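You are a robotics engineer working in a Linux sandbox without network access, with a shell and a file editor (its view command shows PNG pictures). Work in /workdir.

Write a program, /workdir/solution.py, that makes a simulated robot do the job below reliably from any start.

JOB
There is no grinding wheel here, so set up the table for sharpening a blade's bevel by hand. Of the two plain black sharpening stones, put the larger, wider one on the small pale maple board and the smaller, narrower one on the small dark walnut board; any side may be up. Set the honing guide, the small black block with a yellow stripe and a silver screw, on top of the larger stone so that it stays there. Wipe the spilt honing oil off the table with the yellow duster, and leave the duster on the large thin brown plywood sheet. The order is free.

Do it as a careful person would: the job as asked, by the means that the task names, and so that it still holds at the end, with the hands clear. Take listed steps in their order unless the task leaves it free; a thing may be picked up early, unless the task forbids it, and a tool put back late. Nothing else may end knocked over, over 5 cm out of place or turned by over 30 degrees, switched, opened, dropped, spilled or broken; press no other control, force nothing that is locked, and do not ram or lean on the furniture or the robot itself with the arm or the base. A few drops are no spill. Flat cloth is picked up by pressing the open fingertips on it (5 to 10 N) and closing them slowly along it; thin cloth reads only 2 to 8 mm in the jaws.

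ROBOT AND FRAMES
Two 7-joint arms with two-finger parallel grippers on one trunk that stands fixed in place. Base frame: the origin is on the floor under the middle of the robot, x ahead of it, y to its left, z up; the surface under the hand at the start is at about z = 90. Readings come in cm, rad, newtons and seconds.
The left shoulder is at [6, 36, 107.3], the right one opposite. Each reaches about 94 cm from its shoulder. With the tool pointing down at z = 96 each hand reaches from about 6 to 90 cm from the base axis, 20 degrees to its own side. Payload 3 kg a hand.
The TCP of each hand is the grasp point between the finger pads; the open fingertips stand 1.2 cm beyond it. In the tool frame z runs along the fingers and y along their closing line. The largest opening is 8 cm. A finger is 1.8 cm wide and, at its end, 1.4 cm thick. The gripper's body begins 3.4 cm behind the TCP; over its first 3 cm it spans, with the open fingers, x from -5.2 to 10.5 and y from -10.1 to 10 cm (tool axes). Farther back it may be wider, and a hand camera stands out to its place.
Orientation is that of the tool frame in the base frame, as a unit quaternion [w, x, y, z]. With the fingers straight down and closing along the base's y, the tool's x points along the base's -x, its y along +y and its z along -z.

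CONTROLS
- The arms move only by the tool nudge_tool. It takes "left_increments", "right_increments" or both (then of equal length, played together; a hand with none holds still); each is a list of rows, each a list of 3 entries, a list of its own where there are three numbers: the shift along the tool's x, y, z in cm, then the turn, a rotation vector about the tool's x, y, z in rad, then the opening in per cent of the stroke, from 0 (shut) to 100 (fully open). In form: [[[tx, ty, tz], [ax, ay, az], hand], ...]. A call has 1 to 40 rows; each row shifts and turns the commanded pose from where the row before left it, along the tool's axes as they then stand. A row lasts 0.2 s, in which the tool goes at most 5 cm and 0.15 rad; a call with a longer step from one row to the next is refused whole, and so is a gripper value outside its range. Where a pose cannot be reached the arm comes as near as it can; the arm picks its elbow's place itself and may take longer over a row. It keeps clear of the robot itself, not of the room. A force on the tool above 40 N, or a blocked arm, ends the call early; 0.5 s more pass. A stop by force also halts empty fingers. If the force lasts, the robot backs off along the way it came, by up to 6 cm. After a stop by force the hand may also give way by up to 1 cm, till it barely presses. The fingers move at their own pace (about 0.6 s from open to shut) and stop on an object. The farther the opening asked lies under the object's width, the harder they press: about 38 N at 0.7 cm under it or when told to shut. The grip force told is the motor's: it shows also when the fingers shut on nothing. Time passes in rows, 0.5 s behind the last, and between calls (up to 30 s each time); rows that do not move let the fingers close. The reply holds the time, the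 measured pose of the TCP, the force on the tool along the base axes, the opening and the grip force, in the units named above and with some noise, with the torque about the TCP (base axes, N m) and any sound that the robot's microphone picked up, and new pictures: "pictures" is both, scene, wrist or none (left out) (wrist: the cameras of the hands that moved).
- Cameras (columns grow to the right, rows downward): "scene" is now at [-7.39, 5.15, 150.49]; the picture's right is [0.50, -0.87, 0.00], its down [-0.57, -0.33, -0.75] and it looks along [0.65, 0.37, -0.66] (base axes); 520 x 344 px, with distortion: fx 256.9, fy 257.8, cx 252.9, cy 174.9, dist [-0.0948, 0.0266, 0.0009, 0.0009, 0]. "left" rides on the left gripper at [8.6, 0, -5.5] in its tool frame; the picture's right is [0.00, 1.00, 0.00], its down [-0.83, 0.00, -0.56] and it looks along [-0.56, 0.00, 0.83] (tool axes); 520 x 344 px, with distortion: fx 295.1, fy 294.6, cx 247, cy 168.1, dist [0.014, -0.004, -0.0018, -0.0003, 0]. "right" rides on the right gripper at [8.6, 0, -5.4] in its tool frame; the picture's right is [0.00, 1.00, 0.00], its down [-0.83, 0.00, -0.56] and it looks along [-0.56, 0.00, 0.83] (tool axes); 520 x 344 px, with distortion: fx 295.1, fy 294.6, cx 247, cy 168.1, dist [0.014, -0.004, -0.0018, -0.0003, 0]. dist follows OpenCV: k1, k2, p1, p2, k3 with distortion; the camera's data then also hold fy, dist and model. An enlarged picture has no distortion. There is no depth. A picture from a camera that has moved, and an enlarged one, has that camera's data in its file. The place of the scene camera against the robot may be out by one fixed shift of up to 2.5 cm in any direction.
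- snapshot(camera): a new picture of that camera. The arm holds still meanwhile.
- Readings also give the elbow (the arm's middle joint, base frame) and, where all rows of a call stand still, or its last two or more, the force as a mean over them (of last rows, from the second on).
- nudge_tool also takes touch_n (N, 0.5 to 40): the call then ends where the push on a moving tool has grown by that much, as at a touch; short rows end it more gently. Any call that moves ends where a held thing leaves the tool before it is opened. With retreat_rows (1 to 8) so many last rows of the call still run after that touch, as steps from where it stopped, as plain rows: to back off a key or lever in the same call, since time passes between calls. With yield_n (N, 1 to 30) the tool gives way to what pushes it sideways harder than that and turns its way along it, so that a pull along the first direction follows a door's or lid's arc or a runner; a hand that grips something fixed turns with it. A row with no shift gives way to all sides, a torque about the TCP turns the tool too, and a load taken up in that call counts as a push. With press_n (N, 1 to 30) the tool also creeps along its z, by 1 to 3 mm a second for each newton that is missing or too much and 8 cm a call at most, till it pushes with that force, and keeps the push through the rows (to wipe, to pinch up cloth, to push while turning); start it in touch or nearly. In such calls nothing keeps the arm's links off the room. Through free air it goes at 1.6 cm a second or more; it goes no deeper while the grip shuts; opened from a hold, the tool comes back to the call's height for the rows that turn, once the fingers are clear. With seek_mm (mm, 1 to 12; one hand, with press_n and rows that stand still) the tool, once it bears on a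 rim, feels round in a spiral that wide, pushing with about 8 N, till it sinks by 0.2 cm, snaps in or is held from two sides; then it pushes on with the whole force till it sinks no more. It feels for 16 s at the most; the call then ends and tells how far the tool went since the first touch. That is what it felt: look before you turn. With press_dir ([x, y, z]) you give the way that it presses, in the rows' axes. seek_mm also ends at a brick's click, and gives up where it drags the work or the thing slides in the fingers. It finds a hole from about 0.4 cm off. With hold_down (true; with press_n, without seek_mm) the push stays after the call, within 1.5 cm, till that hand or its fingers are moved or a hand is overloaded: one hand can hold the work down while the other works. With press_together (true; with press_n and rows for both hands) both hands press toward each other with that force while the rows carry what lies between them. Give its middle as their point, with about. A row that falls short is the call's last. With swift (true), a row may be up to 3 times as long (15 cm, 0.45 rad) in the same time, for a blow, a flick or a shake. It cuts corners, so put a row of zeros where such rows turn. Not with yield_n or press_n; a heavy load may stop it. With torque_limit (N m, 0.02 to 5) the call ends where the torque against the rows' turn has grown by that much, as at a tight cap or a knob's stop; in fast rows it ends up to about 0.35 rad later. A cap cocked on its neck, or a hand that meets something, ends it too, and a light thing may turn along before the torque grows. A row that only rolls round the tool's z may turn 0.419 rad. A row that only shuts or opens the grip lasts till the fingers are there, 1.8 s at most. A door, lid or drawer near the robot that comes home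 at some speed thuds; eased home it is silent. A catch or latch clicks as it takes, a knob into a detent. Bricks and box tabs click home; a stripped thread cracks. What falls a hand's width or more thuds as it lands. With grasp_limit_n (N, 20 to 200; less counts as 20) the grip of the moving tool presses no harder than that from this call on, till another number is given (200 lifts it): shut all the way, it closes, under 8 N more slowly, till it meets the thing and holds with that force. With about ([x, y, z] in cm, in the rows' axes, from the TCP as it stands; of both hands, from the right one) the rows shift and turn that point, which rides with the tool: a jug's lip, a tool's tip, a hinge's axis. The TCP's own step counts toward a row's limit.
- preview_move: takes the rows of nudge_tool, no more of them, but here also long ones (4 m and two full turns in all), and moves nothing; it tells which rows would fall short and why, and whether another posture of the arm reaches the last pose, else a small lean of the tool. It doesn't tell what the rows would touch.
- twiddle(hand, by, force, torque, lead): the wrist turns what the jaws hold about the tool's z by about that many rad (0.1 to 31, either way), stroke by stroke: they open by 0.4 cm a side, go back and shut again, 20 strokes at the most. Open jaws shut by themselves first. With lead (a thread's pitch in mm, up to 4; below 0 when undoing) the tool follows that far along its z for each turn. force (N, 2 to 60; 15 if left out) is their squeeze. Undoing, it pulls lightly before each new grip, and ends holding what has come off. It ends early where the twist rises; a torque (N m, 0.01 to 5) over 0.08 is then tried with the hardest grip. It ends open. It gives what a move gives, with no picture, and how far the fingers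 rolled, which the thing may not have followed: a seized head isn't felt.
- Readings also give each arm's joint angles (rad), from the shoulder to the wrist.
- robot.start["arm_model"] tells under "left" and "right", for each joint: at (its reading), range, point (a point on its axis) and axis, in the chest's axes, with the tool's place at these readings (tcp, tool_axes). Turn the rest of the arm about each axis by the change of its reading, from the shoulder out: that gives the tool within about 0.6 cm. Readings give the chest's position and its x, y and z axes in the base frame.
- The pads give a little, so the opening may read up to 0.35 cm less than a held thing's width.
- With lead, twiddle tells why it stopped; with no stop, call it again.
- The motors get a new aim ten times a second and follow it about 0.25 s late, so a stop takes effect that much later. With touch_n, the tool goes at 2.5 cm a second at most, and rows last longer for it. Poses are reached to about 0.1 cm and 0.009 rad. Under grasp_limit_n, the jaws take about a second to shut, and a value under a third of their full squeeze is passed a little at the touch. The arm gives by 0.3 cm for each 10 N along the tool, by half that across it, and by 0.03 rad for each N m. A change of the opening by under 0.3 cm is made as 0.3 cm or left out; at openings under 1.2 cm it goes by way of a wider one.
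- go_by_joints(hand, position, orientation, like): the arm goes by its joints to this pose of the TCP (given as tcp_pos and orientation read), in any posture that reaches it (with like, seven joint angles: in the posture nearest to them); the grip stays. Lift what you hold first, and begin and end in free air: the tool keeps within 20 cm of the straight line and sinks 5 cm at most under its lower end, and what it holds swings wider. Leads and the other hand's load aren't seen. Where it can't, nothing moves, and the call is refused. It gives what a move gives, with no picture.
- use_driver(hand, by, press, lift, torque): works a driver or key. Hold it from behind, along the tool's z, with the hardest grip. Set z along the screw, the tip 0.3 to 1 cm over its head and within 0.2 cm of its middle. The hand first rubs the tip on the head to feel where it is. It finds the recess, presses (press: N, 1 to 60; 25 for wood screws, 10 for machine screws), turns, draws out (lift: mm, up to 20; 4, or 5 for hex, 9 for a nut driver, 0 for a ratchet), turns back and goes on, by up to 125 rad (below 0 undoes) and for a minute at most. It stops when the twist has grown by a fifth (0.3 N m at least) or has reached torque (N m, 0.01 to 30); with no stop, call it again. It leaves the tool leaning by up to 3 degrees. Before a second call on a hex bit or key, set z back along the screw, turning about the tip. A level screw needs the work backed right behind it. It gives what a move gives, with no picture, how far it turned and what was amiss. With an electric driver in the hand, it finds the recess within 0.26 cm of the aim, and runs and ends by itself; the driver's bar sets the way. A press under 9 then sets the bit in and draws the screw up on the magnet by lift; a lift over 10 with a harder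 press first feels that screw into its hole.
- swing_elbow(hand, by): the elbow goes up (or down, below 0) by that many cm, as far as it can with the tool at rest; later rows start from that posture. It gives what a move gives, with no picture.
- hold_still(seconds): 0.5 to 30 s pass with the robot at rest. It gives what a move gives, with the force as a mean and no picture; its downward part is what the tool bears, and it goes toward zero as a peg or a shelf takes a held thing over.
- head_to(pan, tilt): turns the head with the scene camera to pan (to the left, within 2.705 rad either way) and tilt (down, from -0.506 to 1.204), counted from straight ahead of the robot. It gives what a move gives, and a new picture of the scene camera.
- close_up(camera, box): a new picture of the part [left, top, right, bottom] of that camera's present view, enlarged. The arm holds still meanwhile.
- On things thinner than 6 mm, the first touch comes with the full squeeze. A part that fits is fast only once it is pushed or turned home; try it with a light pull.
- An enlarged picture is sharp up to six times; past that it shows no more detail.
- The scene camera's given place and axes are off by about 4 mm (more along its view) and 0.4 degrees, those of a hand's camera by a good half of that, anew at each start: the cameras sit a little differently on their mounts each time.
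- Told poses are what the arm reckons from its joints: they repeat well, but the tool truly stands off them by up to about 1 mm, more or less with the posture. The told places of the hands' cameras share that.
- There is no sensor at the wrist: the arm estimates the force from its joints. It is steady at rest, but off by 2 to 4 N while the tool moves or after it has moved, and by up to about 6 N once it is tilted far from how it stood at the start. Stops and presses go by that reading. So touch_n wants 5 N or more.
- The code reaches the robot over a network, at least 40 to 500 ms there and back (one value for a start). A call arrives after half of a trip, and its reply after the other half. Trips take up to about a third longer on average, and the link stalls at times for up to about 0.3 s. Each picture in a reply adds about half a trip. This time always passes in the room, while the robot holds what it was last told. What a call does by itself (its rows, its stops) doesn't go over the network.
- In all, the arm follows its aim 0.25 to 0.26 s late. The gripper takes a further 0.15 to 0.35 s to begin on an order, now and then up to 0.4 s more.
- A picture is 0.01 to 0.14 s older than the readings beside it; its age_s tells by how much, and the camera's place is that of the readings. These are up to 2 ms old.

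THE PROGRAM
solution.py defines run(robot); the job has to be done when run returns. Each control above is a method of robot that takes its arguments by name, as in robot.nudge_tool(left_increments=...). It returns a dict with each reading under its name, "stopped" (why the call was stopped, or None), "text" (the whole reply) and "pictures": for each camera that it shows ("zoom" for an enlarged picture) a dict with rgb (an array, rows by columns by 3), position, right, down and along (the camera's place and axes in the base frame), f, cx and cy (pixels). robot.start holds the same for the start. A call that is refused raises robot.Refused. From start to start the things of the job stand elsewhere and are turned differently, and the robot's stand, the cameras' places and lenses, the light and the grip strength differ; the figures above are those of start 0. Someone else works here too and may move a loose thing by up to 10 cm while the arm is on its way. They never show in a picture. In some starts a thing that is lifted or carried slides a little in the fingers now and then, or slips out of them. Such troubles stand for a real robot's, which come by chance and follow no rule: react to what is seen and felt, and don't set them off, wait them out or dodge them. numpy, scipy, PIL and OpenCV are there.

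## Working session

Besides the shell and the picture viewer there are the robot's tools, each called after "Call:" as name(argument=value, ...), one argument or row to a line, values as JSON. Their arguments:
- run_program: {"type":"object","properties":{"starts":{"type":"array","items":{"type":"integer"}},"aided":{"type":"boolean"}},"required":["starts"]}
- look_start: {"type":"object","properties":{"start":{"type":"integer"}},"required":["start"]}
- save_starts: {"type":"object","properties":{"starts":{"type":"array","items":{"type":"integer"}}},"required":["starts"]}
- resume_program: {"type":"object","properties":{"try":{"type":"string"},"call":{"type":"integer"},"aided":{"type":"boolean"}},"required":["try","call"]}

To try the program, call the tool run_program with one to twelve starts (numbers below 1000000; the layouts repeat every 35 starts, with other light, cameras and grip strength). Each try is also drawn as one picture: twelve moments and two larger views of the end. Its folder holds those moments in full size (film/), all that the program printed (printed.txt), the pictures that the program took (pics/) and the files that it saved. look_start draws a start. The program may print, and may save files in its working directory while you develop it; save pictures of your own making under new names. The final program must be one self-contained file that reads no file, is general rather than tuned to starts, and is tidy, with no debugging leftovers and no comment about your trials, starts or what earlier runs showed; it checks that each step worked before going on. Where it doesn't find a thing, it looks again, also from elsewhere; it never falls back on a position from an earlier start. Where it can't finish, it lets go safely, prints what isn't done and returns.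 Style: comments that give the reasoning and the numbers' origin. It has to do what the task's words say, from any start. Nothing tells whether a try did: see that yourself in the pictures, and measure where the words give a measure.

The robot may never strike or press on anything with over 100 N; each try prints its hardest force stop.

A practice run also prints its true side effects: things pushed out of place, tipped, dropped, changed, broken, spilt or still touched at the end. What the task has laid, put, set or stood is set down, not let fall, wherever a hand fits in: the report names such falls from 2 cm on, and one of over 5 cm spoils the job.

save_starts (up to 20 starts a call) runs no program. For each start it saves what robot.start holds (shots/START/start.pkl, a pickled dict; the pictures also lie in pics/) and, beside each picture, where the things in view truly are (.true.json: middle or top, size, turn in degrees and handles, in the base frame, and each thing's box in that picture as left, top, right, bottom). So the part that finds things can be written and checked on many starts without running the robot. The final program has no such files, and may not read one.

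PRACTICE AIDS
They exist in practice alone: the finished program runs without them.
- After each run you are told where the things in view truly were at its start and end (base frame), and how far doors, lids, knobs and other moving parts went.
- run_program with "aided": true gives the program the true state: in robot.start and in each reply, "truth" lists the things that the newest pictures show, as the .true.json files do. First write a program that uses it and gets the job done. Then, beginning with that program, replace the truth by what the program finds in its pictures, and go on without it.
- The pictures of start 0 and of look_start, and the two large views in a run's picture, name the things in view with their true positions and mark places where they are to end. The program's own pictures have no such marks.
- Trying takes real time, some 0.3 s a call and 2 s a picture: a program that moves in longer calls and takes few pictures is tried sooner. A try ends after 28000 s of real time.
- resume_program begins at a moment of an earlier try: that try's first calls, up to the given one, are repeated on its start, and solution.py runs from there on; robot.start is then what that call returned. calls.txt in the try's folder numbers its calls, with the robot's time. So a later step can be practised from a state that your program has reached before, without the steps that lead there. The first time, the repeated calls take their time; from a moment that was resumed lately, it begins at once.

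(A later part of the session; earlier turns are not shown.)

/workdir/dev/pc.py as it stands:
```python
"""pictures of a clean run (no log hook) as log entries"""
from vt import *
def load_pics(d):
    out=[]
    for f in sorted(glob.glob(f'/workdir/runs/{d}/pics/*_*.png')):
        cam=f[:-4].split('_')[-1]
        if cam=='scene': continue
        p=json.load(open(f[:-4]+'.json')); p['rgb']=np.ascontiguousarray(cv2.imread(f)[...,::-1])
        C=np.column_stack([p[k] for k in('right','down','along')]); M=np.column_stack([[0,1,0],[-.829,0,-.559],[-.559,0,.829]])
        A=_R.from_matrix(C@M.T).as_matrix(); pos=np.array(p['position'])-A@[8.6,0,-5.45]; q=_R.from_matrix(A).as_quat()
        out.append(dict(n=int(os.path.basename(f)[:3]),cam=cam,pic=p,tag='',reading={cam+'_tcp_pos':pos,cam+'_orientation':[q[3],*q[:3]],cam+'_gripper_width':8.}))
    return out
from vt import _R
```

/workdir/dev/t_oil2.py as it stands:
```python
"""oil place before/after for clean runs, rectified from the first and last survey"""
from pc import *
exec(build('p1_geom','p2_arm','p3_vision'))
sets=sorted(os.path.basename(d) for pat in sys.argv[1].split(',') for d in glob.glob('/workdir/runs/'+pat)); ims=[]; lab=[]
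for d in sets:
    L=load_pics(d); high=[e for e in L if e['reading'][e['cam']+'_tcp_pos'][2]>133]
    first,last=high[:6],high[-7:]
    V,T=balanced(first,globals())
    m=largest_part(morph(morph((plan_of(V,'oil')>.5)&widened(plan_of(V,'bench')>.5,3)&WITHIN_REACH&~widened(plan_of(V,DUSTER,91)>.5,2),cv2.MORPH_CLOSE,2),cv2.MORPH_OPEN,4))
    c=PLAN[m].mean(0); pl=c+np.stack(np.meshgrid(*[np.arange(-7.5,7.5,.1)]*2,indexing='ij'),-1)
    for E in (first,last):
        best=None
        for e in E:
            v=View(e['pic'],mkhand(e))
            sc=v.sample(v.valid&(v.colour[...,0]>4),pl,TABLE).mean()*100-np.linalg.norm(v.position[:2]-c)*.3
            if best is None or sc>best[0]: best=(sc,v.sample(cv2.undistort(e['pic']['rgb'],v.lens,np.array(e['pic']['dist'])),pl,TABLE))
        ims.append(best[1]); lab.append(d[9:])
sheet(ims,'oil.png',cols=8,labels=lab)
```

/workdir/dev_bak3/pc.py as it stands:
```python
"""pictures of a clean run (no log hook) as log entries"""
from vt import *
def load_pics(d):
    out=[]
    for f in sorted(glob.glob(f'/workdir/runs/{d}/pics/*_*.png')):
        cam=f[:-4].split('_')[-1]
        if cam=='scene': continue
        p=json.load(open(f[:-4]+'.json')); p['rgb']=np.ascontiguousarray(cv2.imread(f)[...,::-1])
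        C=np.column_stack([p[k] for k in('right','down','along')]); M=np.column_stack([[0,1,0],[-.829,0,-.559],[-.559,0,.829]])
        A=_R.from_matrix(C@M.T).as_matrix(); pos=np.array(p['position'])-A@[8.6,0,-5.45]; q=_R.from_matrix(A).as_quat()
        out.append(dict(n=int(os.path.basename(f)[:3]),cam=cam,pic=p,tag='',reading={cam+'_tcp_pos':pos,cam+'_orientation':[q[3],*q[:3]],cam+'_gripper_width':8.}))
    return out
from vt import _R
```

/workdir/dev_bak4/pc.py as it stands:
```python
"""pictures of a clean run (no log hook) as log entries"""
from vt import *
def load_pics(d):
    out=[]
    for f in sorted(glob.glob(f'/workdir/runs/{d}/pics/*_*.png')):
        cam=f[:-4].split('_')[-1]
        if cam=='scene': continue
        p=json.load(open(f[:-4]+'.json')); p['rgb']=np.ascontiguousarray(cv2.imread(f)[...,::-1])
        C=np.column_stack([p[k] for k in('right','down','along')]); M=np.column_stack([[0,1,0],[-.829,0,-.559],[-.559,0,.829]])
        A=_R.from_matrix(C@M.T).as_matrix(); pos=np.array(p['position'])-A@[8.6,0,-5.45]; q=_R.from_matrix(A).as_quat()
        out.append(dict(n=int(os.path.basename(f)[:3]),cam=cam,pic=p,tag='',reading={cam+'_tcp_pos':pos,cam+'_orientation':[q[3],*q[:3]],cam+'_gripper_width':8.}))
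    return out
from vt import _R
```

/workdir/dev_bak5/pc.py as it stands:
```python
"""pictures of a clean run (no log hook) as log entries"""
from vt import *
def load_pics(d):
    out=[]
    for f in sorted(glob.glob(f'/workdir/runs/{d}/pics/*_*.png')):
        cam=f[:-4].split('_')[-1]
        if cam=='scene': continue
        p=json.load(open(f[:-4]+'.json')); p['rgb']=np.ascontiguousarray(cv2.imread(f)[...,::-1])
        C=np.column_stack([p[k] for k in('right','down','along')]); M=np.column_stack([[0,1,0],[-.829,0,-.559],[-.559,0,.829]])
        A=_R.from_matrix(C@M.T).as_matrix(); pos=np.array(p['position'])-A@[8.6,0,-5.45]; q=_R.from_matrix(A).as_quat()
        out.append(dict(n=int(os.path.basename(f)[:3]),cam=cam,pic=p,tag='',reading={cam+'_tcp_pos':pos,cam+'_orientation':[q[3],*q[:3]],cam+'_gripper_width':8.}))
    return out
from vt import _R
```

Call:
run_program(
  starts=[135,136,137,138,139,140,141,142,143,144,145,146],
)

```text
start 135: the program ran to its end; ended at 453 s after 209 calls; force stops 0; side effects: none; picture: runs/022_start135/film.png
truly, at the start (base frame, cm): sharpening stone middle [54.4, -20.2, 95.4], turned 13.0 degrees; figured maple sample middle [73.6, -33.6, 90.9], turned -135.0 degrees; sharpening stone middle [69.9, -15.8, 95.2], turned 92.0 degrees; walnut cover plate middle [88.6, -16.6, 90.6], turned -8.0 degrees; honing guide middle [48.5, -29.1, 92.2], turned 55.0 degrees; yellow duster middle [97.0, 2.0, 90.4], its own corners [[94.3, 17.8, 90.6], [81.8, 0.3, 90.5], [99.7, -13.0, 90.5], [112.4, 3.5, 90.6]], 96% lying open; thin plywood offcut middle [56.6, -45.3, 90.3], turned -45.0 degrees
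truly, at the end (base frame, cm): sharpening stone middle [73.6, -33.4, 97.2], turned 15.0 degrees; figured maple sample middle [73.6, -33.6, 90.9], turned -135.0 degrees; sharpening stone middle [88.9, -16.3, 96.4], turned 95.0 degrees; walnut cover plate middle [88.6, -16.6, 90.6], turned -8.0 degrees; honing guide middle [73.2, -33.6, 104.8], turned 10.0 degrees; yellow duster middle [55.6, -45.0, 92.4], its own corners [[49.5, -44.6, 91.7], [52.3, -36.8, 90.9], [49.6, -45.6, 90.9], [55.6, -43.7, 90.8]], 29% lying open; thin plywood offcut middle [56.6, -45.3, 90.3], turned -45.0 degrees; guitar drawing middle [91.4, -58.0, 90.1], its own corners [[118.7, 0.2, 91.8], [37.2, -86.1, 97.0], [64.5, -115.3, 91.9], [148.3, -28.9, 92.2]], 100% lying open; laminated neck blank middle [94.4, -63.7, 92.7], turned -132.0 degrees
truly, parts that move: bevel tongue turns from 0 (shut) to 175 (open) degrees: 9 at the start, 9 to 9 on the way, 9 at the end

start 136: the program ran to its end; ended at 360 s after 162 calls; force stops 0; side effects: none; picture: runs/022_start136/film.png
truly, at the start (base frame, cm): sharpening stone middle [77.3, -12.4, 95.4], turned 141.0 degrees; figured maple sample middle [67.9, -23.6, 90.9], turned 139.0 degrees; sharpening stone middle [58.6, -13.2, 95.2], turned -147.0 degrees; walnut cover plate middle [88.7, -18.0, 90.6], turned -136.0 degrees; honing guide middle [53.2, -21.5, 92.2], turned 135.0 degrees; yellow duster middle [97.0, 2.0, 90.4], its own corners [[94.3, 17.8, 90.6], [81.8, 0.3, 90.5], [99.7, -13.0, 90.5], [112.4, 3.5, 90.6]], 96% lying open; thin plywood offcut middle [56.6, -45.2, 90.3], turned -45.0 degrees
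truly, at the end (base frame, cm): sharpening stone middle [68.0, -23.3, 97.2], turned 140.0 degrees; figured maple sample middle [67.9, -23.6, 90.9], turned 139.0 degrees; sharpening stone middle [88.7, -17.8, 96.4], turned -92.0 degrees; walnut cover plate middle [88.7, -18.0, 90.6], turned -136.0 degrees; honing guide middle [67.8, -23.5, 104.8], turned 143.0 degrees; yellow duster middle [55.3, -46.5, 93.0], its own corners [[47.3, -44.2, 93.1], [48.7, -45.7, 93.4], [50.3, -45.3, 90.9], [56.0, -45.7, 90.8]], 23% lying open; thin plywood offcut middle [56.6, -45.2, 90.3], turned -45.0 degrees
truly, parts that move: bevel tongue turns from 0 (shut) to 175 (open) degrees: 9 at the start, 9 to 9 on the way, 9 at the end

start 137: the program ran to its end; ended at 382 s after 172 calls; force stops 0; side effects: none; picture: runs/022_start137/film.png
truly, at the start (base frame, cm): sharpening stone middle [51.4, 6.0, 95.4], turned -168.0 degrees; figured maple sample middle [74.2, -5.5, 90.9], turned 115.0 degrees; sharpening stone middle [63.3, 5.9, 95.2], turned 169.0 degrees; walnut cover plate middle [82.7, 12.6, 90.6], turned -40.0 degrees; honing guide middle [43.6, -4.7, 92.2], turned 43.0 degrees; yellow duster middle [93.5, 26.8, 90.4], its own corners [[90.8, 42.7, 90.6], [78.6, 24.9, 90.5], [96.0, 11.9, 90.5], [108.9, 28.3, 90.6]], 94% lying open; thin plywood offcut middle [53.0, -20.5, 90.3], turned -45.0 degrees; guitar drawing middle [87.9, -33.2, 90.1], its own corners [[115.2, 25.0, 91.8], [33.7, -61.4, 97.0], [61.0, -90.5, 91.9], [144.7, -4.1, 92.2]], 100% lying open; laminated neck blank middle [90.9, -38.9, 92.7], turned -132.0 degrees
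truly, at the end (base frame, cm): sharpening stone middle [74.4, -5.5, 97.2], turned -153.0 degrees; figured maple sample middle [74.2, -5.5, 90.9], turned 115.0 degrees; sharpening stone middle [81.9, 13.4, 92.9], turned -44.0 degrees; walnut cover plate middle [82.7, 12.6, 90.6], turned -40.0 degrees; honing guide middle [74.3, -5.7, 104.8], turned 29.0 degrees; yellow duster middle [52.9, -22.2, 92.5], its own corners [[46.1, -18.4, 90.9], [44.5, -27.1, 91.0], [50.6, -25.4, 90.9], [55.0, -16.3, 90.9]], 29% lying open; thin plywood offcut middle [53.0, -20.5, 90.3], turned -45.0 degrees
truly, parts that move: bevel tongue turns from 0 (shut) to 175 (open) degrees: 9 at the start, 9 to 9 on the way, 9 at the end; bevel locking knob turns from 0 (shut) to 120 (open) degrees: 0 at the start, 0 to 0 on the way, 0 at the end
Trouble: the left hand stopped in row 7 (left hand): the held thing left the tool; the commanded pose is now the measured one.

start 138: the program ran to its end; ended at 440 s after 162 calls; force stops 0; side effects: none; picture: runs/022_start138/film.png
truly, at the start (base frame, cm): sharpening stone middle [38.3, -27.0, 95.4], turned -147.0 degrees; figured maple sample middle [75.7, -29.0, 90.9], turned -135.0 degrees; sharpening stone middle [76.7, -12.2, 95.2], turned 75.0 degrees; walnut cover plate middle [84.9, -21.2, 90.6], turned -135.0 degrees; honing guide middle [62.0, -24.0, 92.2], turned 171.0 degrees; yellow duster middle [97.0, 2.0, 90.4], its own corners [[94.3, 17.8, 90.6], [81.8, 0.3, 90.5], [99.7, -13.0, 90.5], [112.4, 3.5, 90.6]], 96% lying open; thin plywood offcut middle [56.6, -45.2, 90.3], turned -45.0 degrees
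truly, at the end (base frame, cm): sharpening stone middle [75.8, -29.3, 97.2], turned -1.0 degrees; figured maple sample middle [75.7, -29.0, 90.9], turned -135.0 degrees; sharpening stone middle [85.1, -21.4, 96.4], turned 88.0 degrees; walnut cover plate middle [84.9, -21.2, 90.6], turned -135.0 degrees; honing guide middle [75.8, -29.2, 104.8], turned 179.0 degrees; yellow duster middle [56.4, -45.2, 92.8], its own corners [[51.3, -41.1, 91.1], [51.2, -42.1, 92.4], [53.5, -42.0, 94.0], [59.9, -45.4, 90.9]], 24% lying open; thin plywood offcut middle [56.6, -45.2, 90.3], turned -45.0 degrees
truly, parts that move: bevel tongue turns from 0 (shut) to 175 (open) degrees: 9 at the start, 9 to 9 on the way, 9 at the end

start 139: the program ran to its end; ended at 386 s after 164 calls; force stops 0; side effects: none; picture: runs/022_start139/film.png
truly, at the start (base frame, cm): sharpening stone middle [73.5, -17.9, 95.4], turned 52.0 degrees; figured maple sample middle [70.4, -34.0, 90.9], turned -60.0 degrees; sharpening stone middle [58.3, -7.1, 95.2], turned 135.0 degrees; walnut cover plate middle [81.3, -24.7, 90.6], turned -135.0 degrees; honing guide middle [58.3, -28.2, 92.2], turned -68.0 degrees; yellow duster middle [93.5, -1.5, 90.4], its own corners [[90.8, 14.3, 90.6], [78.2, -3.2, 90.5], [96.1, -16.6, 90.5], [108.9, 0.0, 90.6]], 96% lying open; thin plywood offcut middle [50.8, -45.5, 90.3], turned 44.0 degrees
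truly, at the end (base frame, cm): sharpening stone middle [70.6, -33.9, 97.2], turned 46.0 degrees; figured maple sample middle [70.4, -34.0, 90.9], turned -60.0 degrees; sharpening stone middle [82.2, -24.1, 96.4], turned 134.0 degrees; walnut cover plate middle [81.3, -24.7, 90.6], turned -135.0 degrees; honing guide middle [70.5, -34.0, 104.8], turned -137.0 degrees; yellow duster middle [50.7, -45.6, 92.3], its own corners [[47.2, -46.0, 90.9], [43.1, -41.6, 90.9], [45.5, -38.5, 91.1], [54.8, -48.0, 90.8]], 30% lying open; thin plywood offcut middle [50.8, -45.5, 90.3], turned 44.0 degrees; guitar drawing middle [87.8, -61.5, 90.1], its own corners [[115.2, -3.3, 91.8], [33.7, -89.7, 97.1], [61.0, -118.8, 91.9], [144.7, -32.4, 92.2]], 100% lying open
truly, parts that move: bevel tongue turns from 0 (shut) to 175 (open) degrees: 9 at the start, 9 to 9 on the way, 9 at the end
Trouble: the right hand stopped in row 10 (right hand): the held thing left the tool; the commanded pose is now the measured one.

start 140: the program ran to its end; ended at 344 s after 158 calls; force stops 0; side effects: none; picture: runs/022_start140/film.png
truly, at the start (base frame, cm): sharpening stone middle [37.9, 36.6, 95.4], turned -88.0 degrees; figured maple sample middle [64.0, 33.0, 90.9], turned -90.0 degrees; sharpening stone middle [38.2, 60.5, 95.2], turned 128.0 degrees; walnut cover plate middle [63.5, 47.8, 90.6], turned 154.0 degrees; honing guide middle [38.8, 9.6, 92.2], turned -158.0 degrees; yellow duster middle [57.2, 70.0, 90.4], its own corners [[44.1, 79.3, 90.6], [47.6, 58.0, 90.5], [69.7, 61.3, 90.5], [67.0, 82.0, 90.6]], 96% lying open; thin plywood offcut middle [62.0, 8.0, 90.3], turned 0.0 degrees
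truly, at the end (base frame, cm): sharpening stone middle [63.6, 32.5, 97.2], turned -90.0 degrees; figured maple sample middle [64.0, 33.0, 90.9], turned -90.0 degrees; sharpening stone middle [63.2, 47.4, 96.4], turned 124.0 degrees; walnut cover plate middle [63.5, 47.8, 90.6], turned 154.0 degrees; honing guide middle [64.0, 32.5, 104.8], turned -96.0 degrees; yellow duster middle [61.9, 5.9, 92.5], its own corners [[60.5, 1.3, 90.9], [66.1, 10.2, 90.9], [62.1, 11.8, 90.9], [59.1, -1.5, 91.2]], 32% lying open; thin plywood offcut middle [62.0, 8.0, 90.3], turned 0.0 degrees
truly, parts that move: bevel tongue turns from 0 (shut) to 175 (open) degrees: 9 at the start, 9 to 9 on the way, 9 at the end; disc box front latch turns from 0 (shut) to 80 (open) degrees: 0 at the start, 0 to 0 on the way, 0 at the end
Trouble: the left hand stopped in row 10 (left hand): the held thing left the tool; the commanded pose is now the measured one.

start 141: the program ran to its end; ended at 382 s after 172 calls; force stops 0; side effects: none; picture: runs/022_start141/film.png
truly, at the start (base frame, cm): sharpening stone middle [62.1, 18.7, 95.4], turned 116.0 degrees; figured maple sample middle [72.1, -4.2, 90.9], turned -135.0 degrees; sharpening stone middle [79.6, 18.8, 95.2], turned 125.0 degrees; walnut cover plate middle [86.3, 8.0, 90.6], turned 42.0 degrees; honing guide middle [54.2, 2.9, 92.2], turned 31.0 degrees; yellow duster middle [93.5, 26.8, 90.4], its own corners [[90.8, 42.6, 90.6], [78.2, 25.1, 90.5], [96.1, 11.7, 90.5], [108.9, 28.3, 90.6]], 96% lying open; thin plywood offcut middle [53.0, -20.5, 90.3], turned -45.0 degrees; guitar drawing middle [87.9, -33.2, 90.1], its own corners [[115.2, 25.0, 91.8], [33.7, -61.4, 97.0], [61.0, -90.5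, 91.9], [144.7, -4.1, 92.2]], 100% lying open; laminated neck blank middle [90.9, -38.9, 92.7], turned -132.0 degrees
truly, at the end (base frame, cm): sharpening stone middle [72.4, -4.5, 97.2], turned 105.0 degrees; figured maple sample middle [72.1, -4.2, 90.9], turned -135.0 degrees; sharpening stone middle [86.5, 8.1, 96.4], turned 71.0 degrees; walnut cover plate middle [86.3, 8.0, 90.6], turned 42.0 degrees; honing guide middle [72.3, -3.9, 103.9], turned 20.0 degrees; yellow duster middle [52.0, -19.5, 92.4], its own corners [[55.8, -13.2, 91.0], [45.6, -25.7, 91.0], [45.8, -20.4, 90.9], [58.4, -17.3, 90.9]], 32% lying open; thin plywood offcut middle [53.0, -20.5, 90.3], turned -45.0 degrees
truly, parts that move: bevel tongue turns from 0 (shut) to 175 (open) degrees: 9 at the start, 9 to 9 on the way, 9 at the end; bevel locking knob turns from 0 (shut) to 120 (open) degrees: 0 at the start, 0 to 0 on the way, 0 at the end
Trouble: the right hand stopped in row 5 (right hand): the held thing left the tool; the commanded pose is now the measured one.

start 142: the program ran to its end; ended at 349 s after 135 calls; force stops 0; side effects: none; picture: runs/022_start142/film.png
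truly, at the start (base frame, cm): sharpening stone middle [57.1, 14.4, 95.4], turned -116.0 degrees; figured maple sample middle [72.1, -4.2, 90.9], turned -135.0 degrees; sharpening stone middle [45.4, 2.0, 95.2], turned 65.0 degrees; walnut cover plate middle [81.3, 8.5, 90.6], turned -167.0 degrees; honing guide middle [60.8, 2.3, 92.2], turned -57.0 degrees; yellow duster middle [93.5, 26.7, 90.4], its own corners [[90.8, 42.6, 90.6], [78.2, 25.1, 90.5], [96.1, 11.7, 90.5], [108.9, 28.3, 90.6]], 96% lying open; thin plywood offcut middle [52.4, -18.2, 90.3], turned -42.0 degrees
truly, at the end (base frame, cm): sharpening stone middle [72.2, -4.2, 97.2], turned -117.0 degrees; figured maple sample middle [72.1, -4.2, 90.9], turned -135.0 degrees; sharpening stone middle [81.7, 8.4, 96.4], turned 72.0 degrees; walnut cover plate middle [81.3, 8.5, 90.6], turned -167.0 degrees; honing guide middle [72.2, -4.3, 104.8], turned 59.0 degrees; yellow duster middle [51.4, -16.6, 92.9], its own corners [[48.6, -14.0, 90.9], [44.4, -18.4, 91.4], [49.7, -21.0, 91.0], [54.0, -10.3, 91.0]], 27% lying open; thin plywood offcut middle [52.4, -18.2, 90.3], turned -42.0 degrees
truly, parts that move: bevel tongue turns from 0 (shut) to 175 (open) degrees: 9 at the start, 9 to 9 on the way, 9 at the end

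start 143: the program ran to its end; ended at 290 s after 141 calls; force stops 0; side effects: none; picture: runs/022_start143/film.png
truly, at the start (base frame, cm): sharpening stone middle [50.4, 5.2, 95.4], turned -166.0 degrees; figured maple sample middle [69.3, 0.9, 90.9], turned -36.0 degrees; sharpening stone middle [61.2, 6.6, 95.2], turned -115.0 degrees; walnut cover plate middle [85.8, 10.1, 90.6], turned -22.0 degrees; honing guide middle [46.0, -1.1, 92.2], turned -71.0 degrees; yellow duster middle [93.6, 27.0, 90.5], its own corners [[90.6, 42.8, 90.6], [78.8, 24.7, 90.5], [95.7, 12.2, 90.5], [108.9, 28.4, 90.6]], 94% lying open; thin plywood offcut middle [54.4, -18.3, 90.3], turned -46.0 degrees; guitar drawing middle [87.9, -33.2, 90.1], its own corners [[115.2, 25.0, 91.8], [33.7, -61.4, 97.1], [61.0, -90.5, 91.9], [144.7, -4.1, 92.2]], 100% lying open
truly, at the end (base frame, cm): sharpening stone middle [69.5, 0.9, 97.2], turned -169.0 degrees; figured maple sample middle [69.3, 0.9, 90.9], turned -36.0 degrees; sharpening stone middle [85.3, 10.0, 96.4], turned -8.0 degrees; walnut cover plate middle [85.8, 10.1, 90.6], turned -22.0 degrees; honing guide middle [69.3, 1.1, 104.8], turned 8.0 degrees; yellow duster middle [53.6, -18.4, 92.5], its own corners [[50.1, -14.0, 90.9], [43.8, -20.9, 91.2], [51.3, -20.2, 90.9], [60.1, -12.1, 91.2]], 33% lying open; thin plywood offcut middle [54.4, -18.3, 90.3], turned -46.0 degrees
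truly, parts that move: bevel tongue turns from 0 (shut) to 175 (open) degrees: 9 at the start, 9 to 9 on the way, 9 at the end; bevel locking knob turns from 0 (shut) to 120 (open) degrees: 0 at the start, 0 to 0 on the way, 0 at the end

start 144: the program ran to its end; ended at 403 s after 171 calls; force stops 0; side effects: none; picture: runs/022_start144/film.png
truly, at the start (base frame, cm): sharpening stone middle [33.5, 51.4, 95.4], turned 59.0 degrees; figured maple sample middle [49.0, 43.0, 90.9], turned -90.0 degrees; sharpening stone middle [42.6, 34.7, 95.2], turned 9.0 degrees; walnut cover plate middle [49.9, 62.7, 90.6], turned 157.0 degrees; honing guide middle [22.5, 17.1, 92.2], turned -113.0 degrees; yellow duster middle [42.1, 80.3, 90.5], its own corners [[28.8, 89.3, 90.6], [33.3, 68.2, 90.5], [54.1, 71.3, 90.5], [52.0, 92.0, 90.6]], 93% lying open; thin plywood offcut middle [43.0, 16.7, 90.3], turned -91.0 degrees; steel rule middle [72.0, 63.2, 90.1], turned -76.0 degrees
truly, at the end (base frame, cm): sharpening stone middle [49.4, 42.7, 97.2], turned 44.0 degrees; figured maple sample middle [49.0, 43.0, 90.9], turned -90.0 degrees; sharpening stone middle [49.4, 63.0, 96.4], turned 6.0 degrees; walnut cover plate middle [49.9, 62.7, 90.6], turned 157.0 degrees; honing guide middle [49.7, 42.4, 104.8], turned -134.0 degrees; yellow duster middle [44.0, 14.7, 92.7], its own corners [[40.5, 11.2, 90.9], [49.1, 22.8, 91.2], [47.0, 15.5, 90.9], [38.3, 8.9, 91.2]], 26% lying open; thin plywood offcut middle [43.0, 16.7, 90.3], turned -91.0 degrees
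truly, parts that move: bevel locking knob turns from 0 (shut) to 120 (open) degrees: 0 at the start, 0 to 0 on the way, 0 at the end; bevel tongue turns from 0 (shut) to 175 (open) degrees: 9 at the start, 9 to 9 on the way, 9 at the end

start 145: the program ran to its end; ended at 298 s after 135 calls; force stops 0; side effects: none; picture: runs/022_start145/film.png
truly, at the start (base frame, cm): sharpening stone middle [73.6, 11.0, 95.4], turned 129.0 degrees; figured maple sample middle [64.3, 2.3, 90.9], turned 83.0 degrees; sharpening stone middle [49.0, 6.7, 95.2], turned -24.0 degrees; walnut cover plate middle [88.9, 7.6, 90.6], turned -47.0 degrees; honing guide middle [36.3, -6.0, 92.2], turned -93.0 degrees; yellow duster middle [93.5, 26.8, 90.4], its own corners [[90.7, 42.6, 90.6], [78.7, 24.7, 90.5], [95.9, 11.9, 90.5], [108.9, 28.3, 90.6]], 94% lying open; thin plywood offcut middle [53.0, -20.5, 90.3], turned -45.0 degrees; guitar drawing middle [87.8, -33.2, 90.1], its own corners [[115.2, 25.0, 91.8], [33.7, -61.4, 97.0], [61.0, -90.5, 91.9], [144.7, -4.1, 92.2]], 100% lying open; laminated neck blank middle [90.9, -39.0, 92.7], turned -132.0 degrees
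truly, at the end (base frame, cm): sharpening stone middle [64.3, 2.3, 97.2], turned 128.0 degrees; figured maple sample middle [64.3, 2.3, 90.9], turned 83.0 degrees; sharpening stone middle [88.9, 7.7, 96.4], turned -107.0 degrees; walnut cover plate middle [88.9, 7.6, 90.6], turned -47.0 degrees; honing guide middle [64.2, 2.5, 104.8], turned -50.0 degrees; yellow duster middle [51.8, -19.7, 92.6], its own corners [[52.8, -16.7, 90.9], [44.2, -13.9, 91.0], [45.3, -20.5, 90.9], [60.3, -20.8, 91.1]], 28% lying open; thin plywood offcut middle [53.0, -20.5, 90.3], turned -45.0 degrees
truly, parts that move: bevel tongue turns from 0 (shut) to 175 (open) degrees: 9 at the start, 9 to 9 on the way, 9 at the end

start 146: the program ran to its end; ended at 343 s after 161 calls; force stops 0; side effects: none; picture: runs/022_start146/film.png
truly, at the start (base frame, cm): sharpening stone middle [67.0, 9.3, 95.4], turned -176.0 degrees; figured maple sample middle [72.1, -4.2, 90.9], turned -135.0 degrees; sharpening stone middle [80.1, 18.7, 95.2], turned -67.0 degrees; walnut cover plate middle [87.3, 8.3, 90.6], turned 144.0 degrees; honing guide middle [52.9, 7.9, 92.2], turned 38.0 degrees; yellow duster middle [93.5, 26.7, 90.4], its own corners [[90.8, 42.6, 90.6], [78.2, 25.1, 90.5], [96.1, 11.7, 90.5], [108.9, 28.3, 90.6]], 96% lying open; thin plywood offcut middle [49.1, -16.2, 90.3], turned -141.0 degrees
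truly, at the end (base frame, cm): sharpening stone middle [72.3, -4.4, 97.2], turned -178.0 degrees; figured maple sample middle [72.1, -4.2, 90.9], turned -135.0 degrees; sharpening stone middle [87.0, 8.4, 96.4], turned -18.0 degrees; walnut cover plate middle [87.3, 8.3, 90.6], turned 144.0 degrees; honing guide middle [72.1, -4.1, 104.8], turned 2.0 degrees; yellow duster middle [49.6, -15.9, 92.5], its own corners [[46.3, -12.7, 91.0], [39.8, -12.8, 91.1], [48.2, -15.9, 90.8], [55.3, -11.7, 91.0]], 30% lying open; thin plywood offcut middle [49.1, -16.2, 90.3], turned -141.0 degrees
truly, parts that move: bevel tongue turns from 0 (shut) to 175 (open) degrees: 9 at the start, 9 to 9 on the way, 9 at the end; bevel locking knob turns from 0 (shut) to 120 (open) degrees: 0 at the start, 0 to 0 on the way, 0 at the end
```

```bash
cd /workdir/dev && cmp ../solution.py solution_v5.py && echo same && python3 t_oil2.py '022_*'; ls /workdir
```

```text
same
dev
dev_bak1
dev_bak2
dev_bak3
dev_bak4
dev_bak5
pics
runs
shots
solution.py
start0
view
```

View /workdir/view/oil.png

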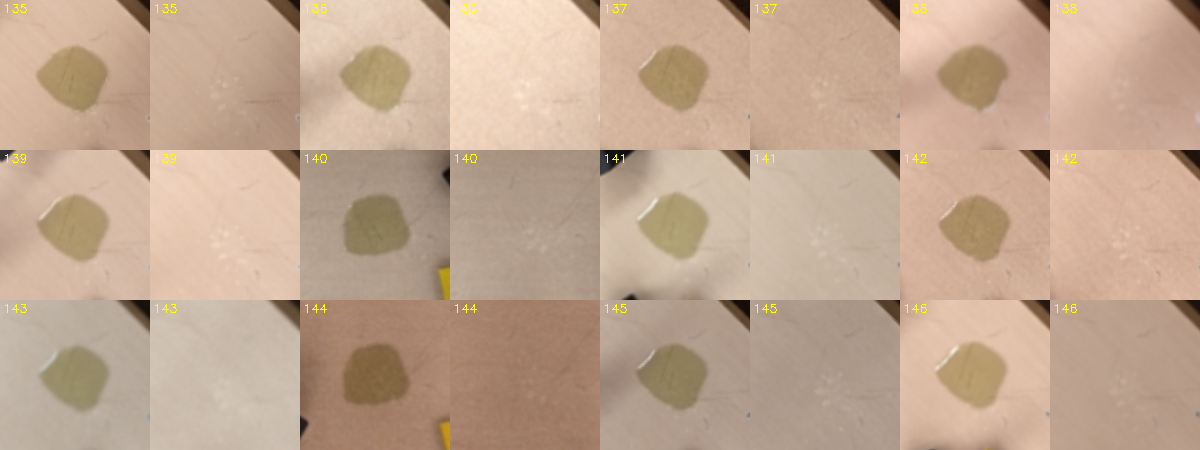

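```bash
cd /workdir/dev && cat t_oil2.py; ls /workdir/runs | tail -15
```

```text
"""oil place before/after for clean runs, rectified from the first and last survey"""
from pc import *
exec(build('p1_geom','p2_arm','p3_vision'))
sets=sorted(os.path.basename(d) for pat in sys.argv[1].split(',') for d in glob.glob('/workdir/runs/'+pat)); ims=[]; lab=[]
for d in sets:
    L=load_pics(d); high=[e for e in L if e['reading'][e['cam']+'_tcp_pos'][2]>133]
    first,last=high[:6],high[-7:]
    V,T=balanced(first,globals())
    m=largest_part(morph(morph((plan_of(V,'oil')>.5)&widened(plan_of(V,'bench')>.5,3)&WITHIN_REACH&~widened(plan_of(V,DUSTER,91)>.5,2),cv2.MORPH_CLOSE,2),cv2.MORPH_OPEN,4))
    c=PLAN[m].mean(0); pl=c+np.stack(np.meshgrid(*[np.arange(-7.5,7.5,.1)]*2,indexing='ij'),-1)
    for E in (first,last):
        best=None
        for e in E:
            v=View(e['pic'],mkhand(e))
            sc=v.sample(v.valid&(v.colour[...,0]>4),pl,TABLE).mean()*100-np.linalg.norm(v.position[:2]-c)*.3
            if best is None or sc>best[0]: best=(sc,v.sample(cv2.undistort(e['pic']['rgb'],v.lens,np.array(e['pic']['dist'])),pl,TABLE))
        ims.append(best[1]); lab.append(d[9:])
sheet(ims,'oil.png',cols=8,labels=lab)
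021_start132
021_start133
021_start134
022_start135
022_start136
022_start137
022_start138
022_start139
022_start140
022_start141
022_start142
022_start143
022_start144
022_start145
022_start146
```

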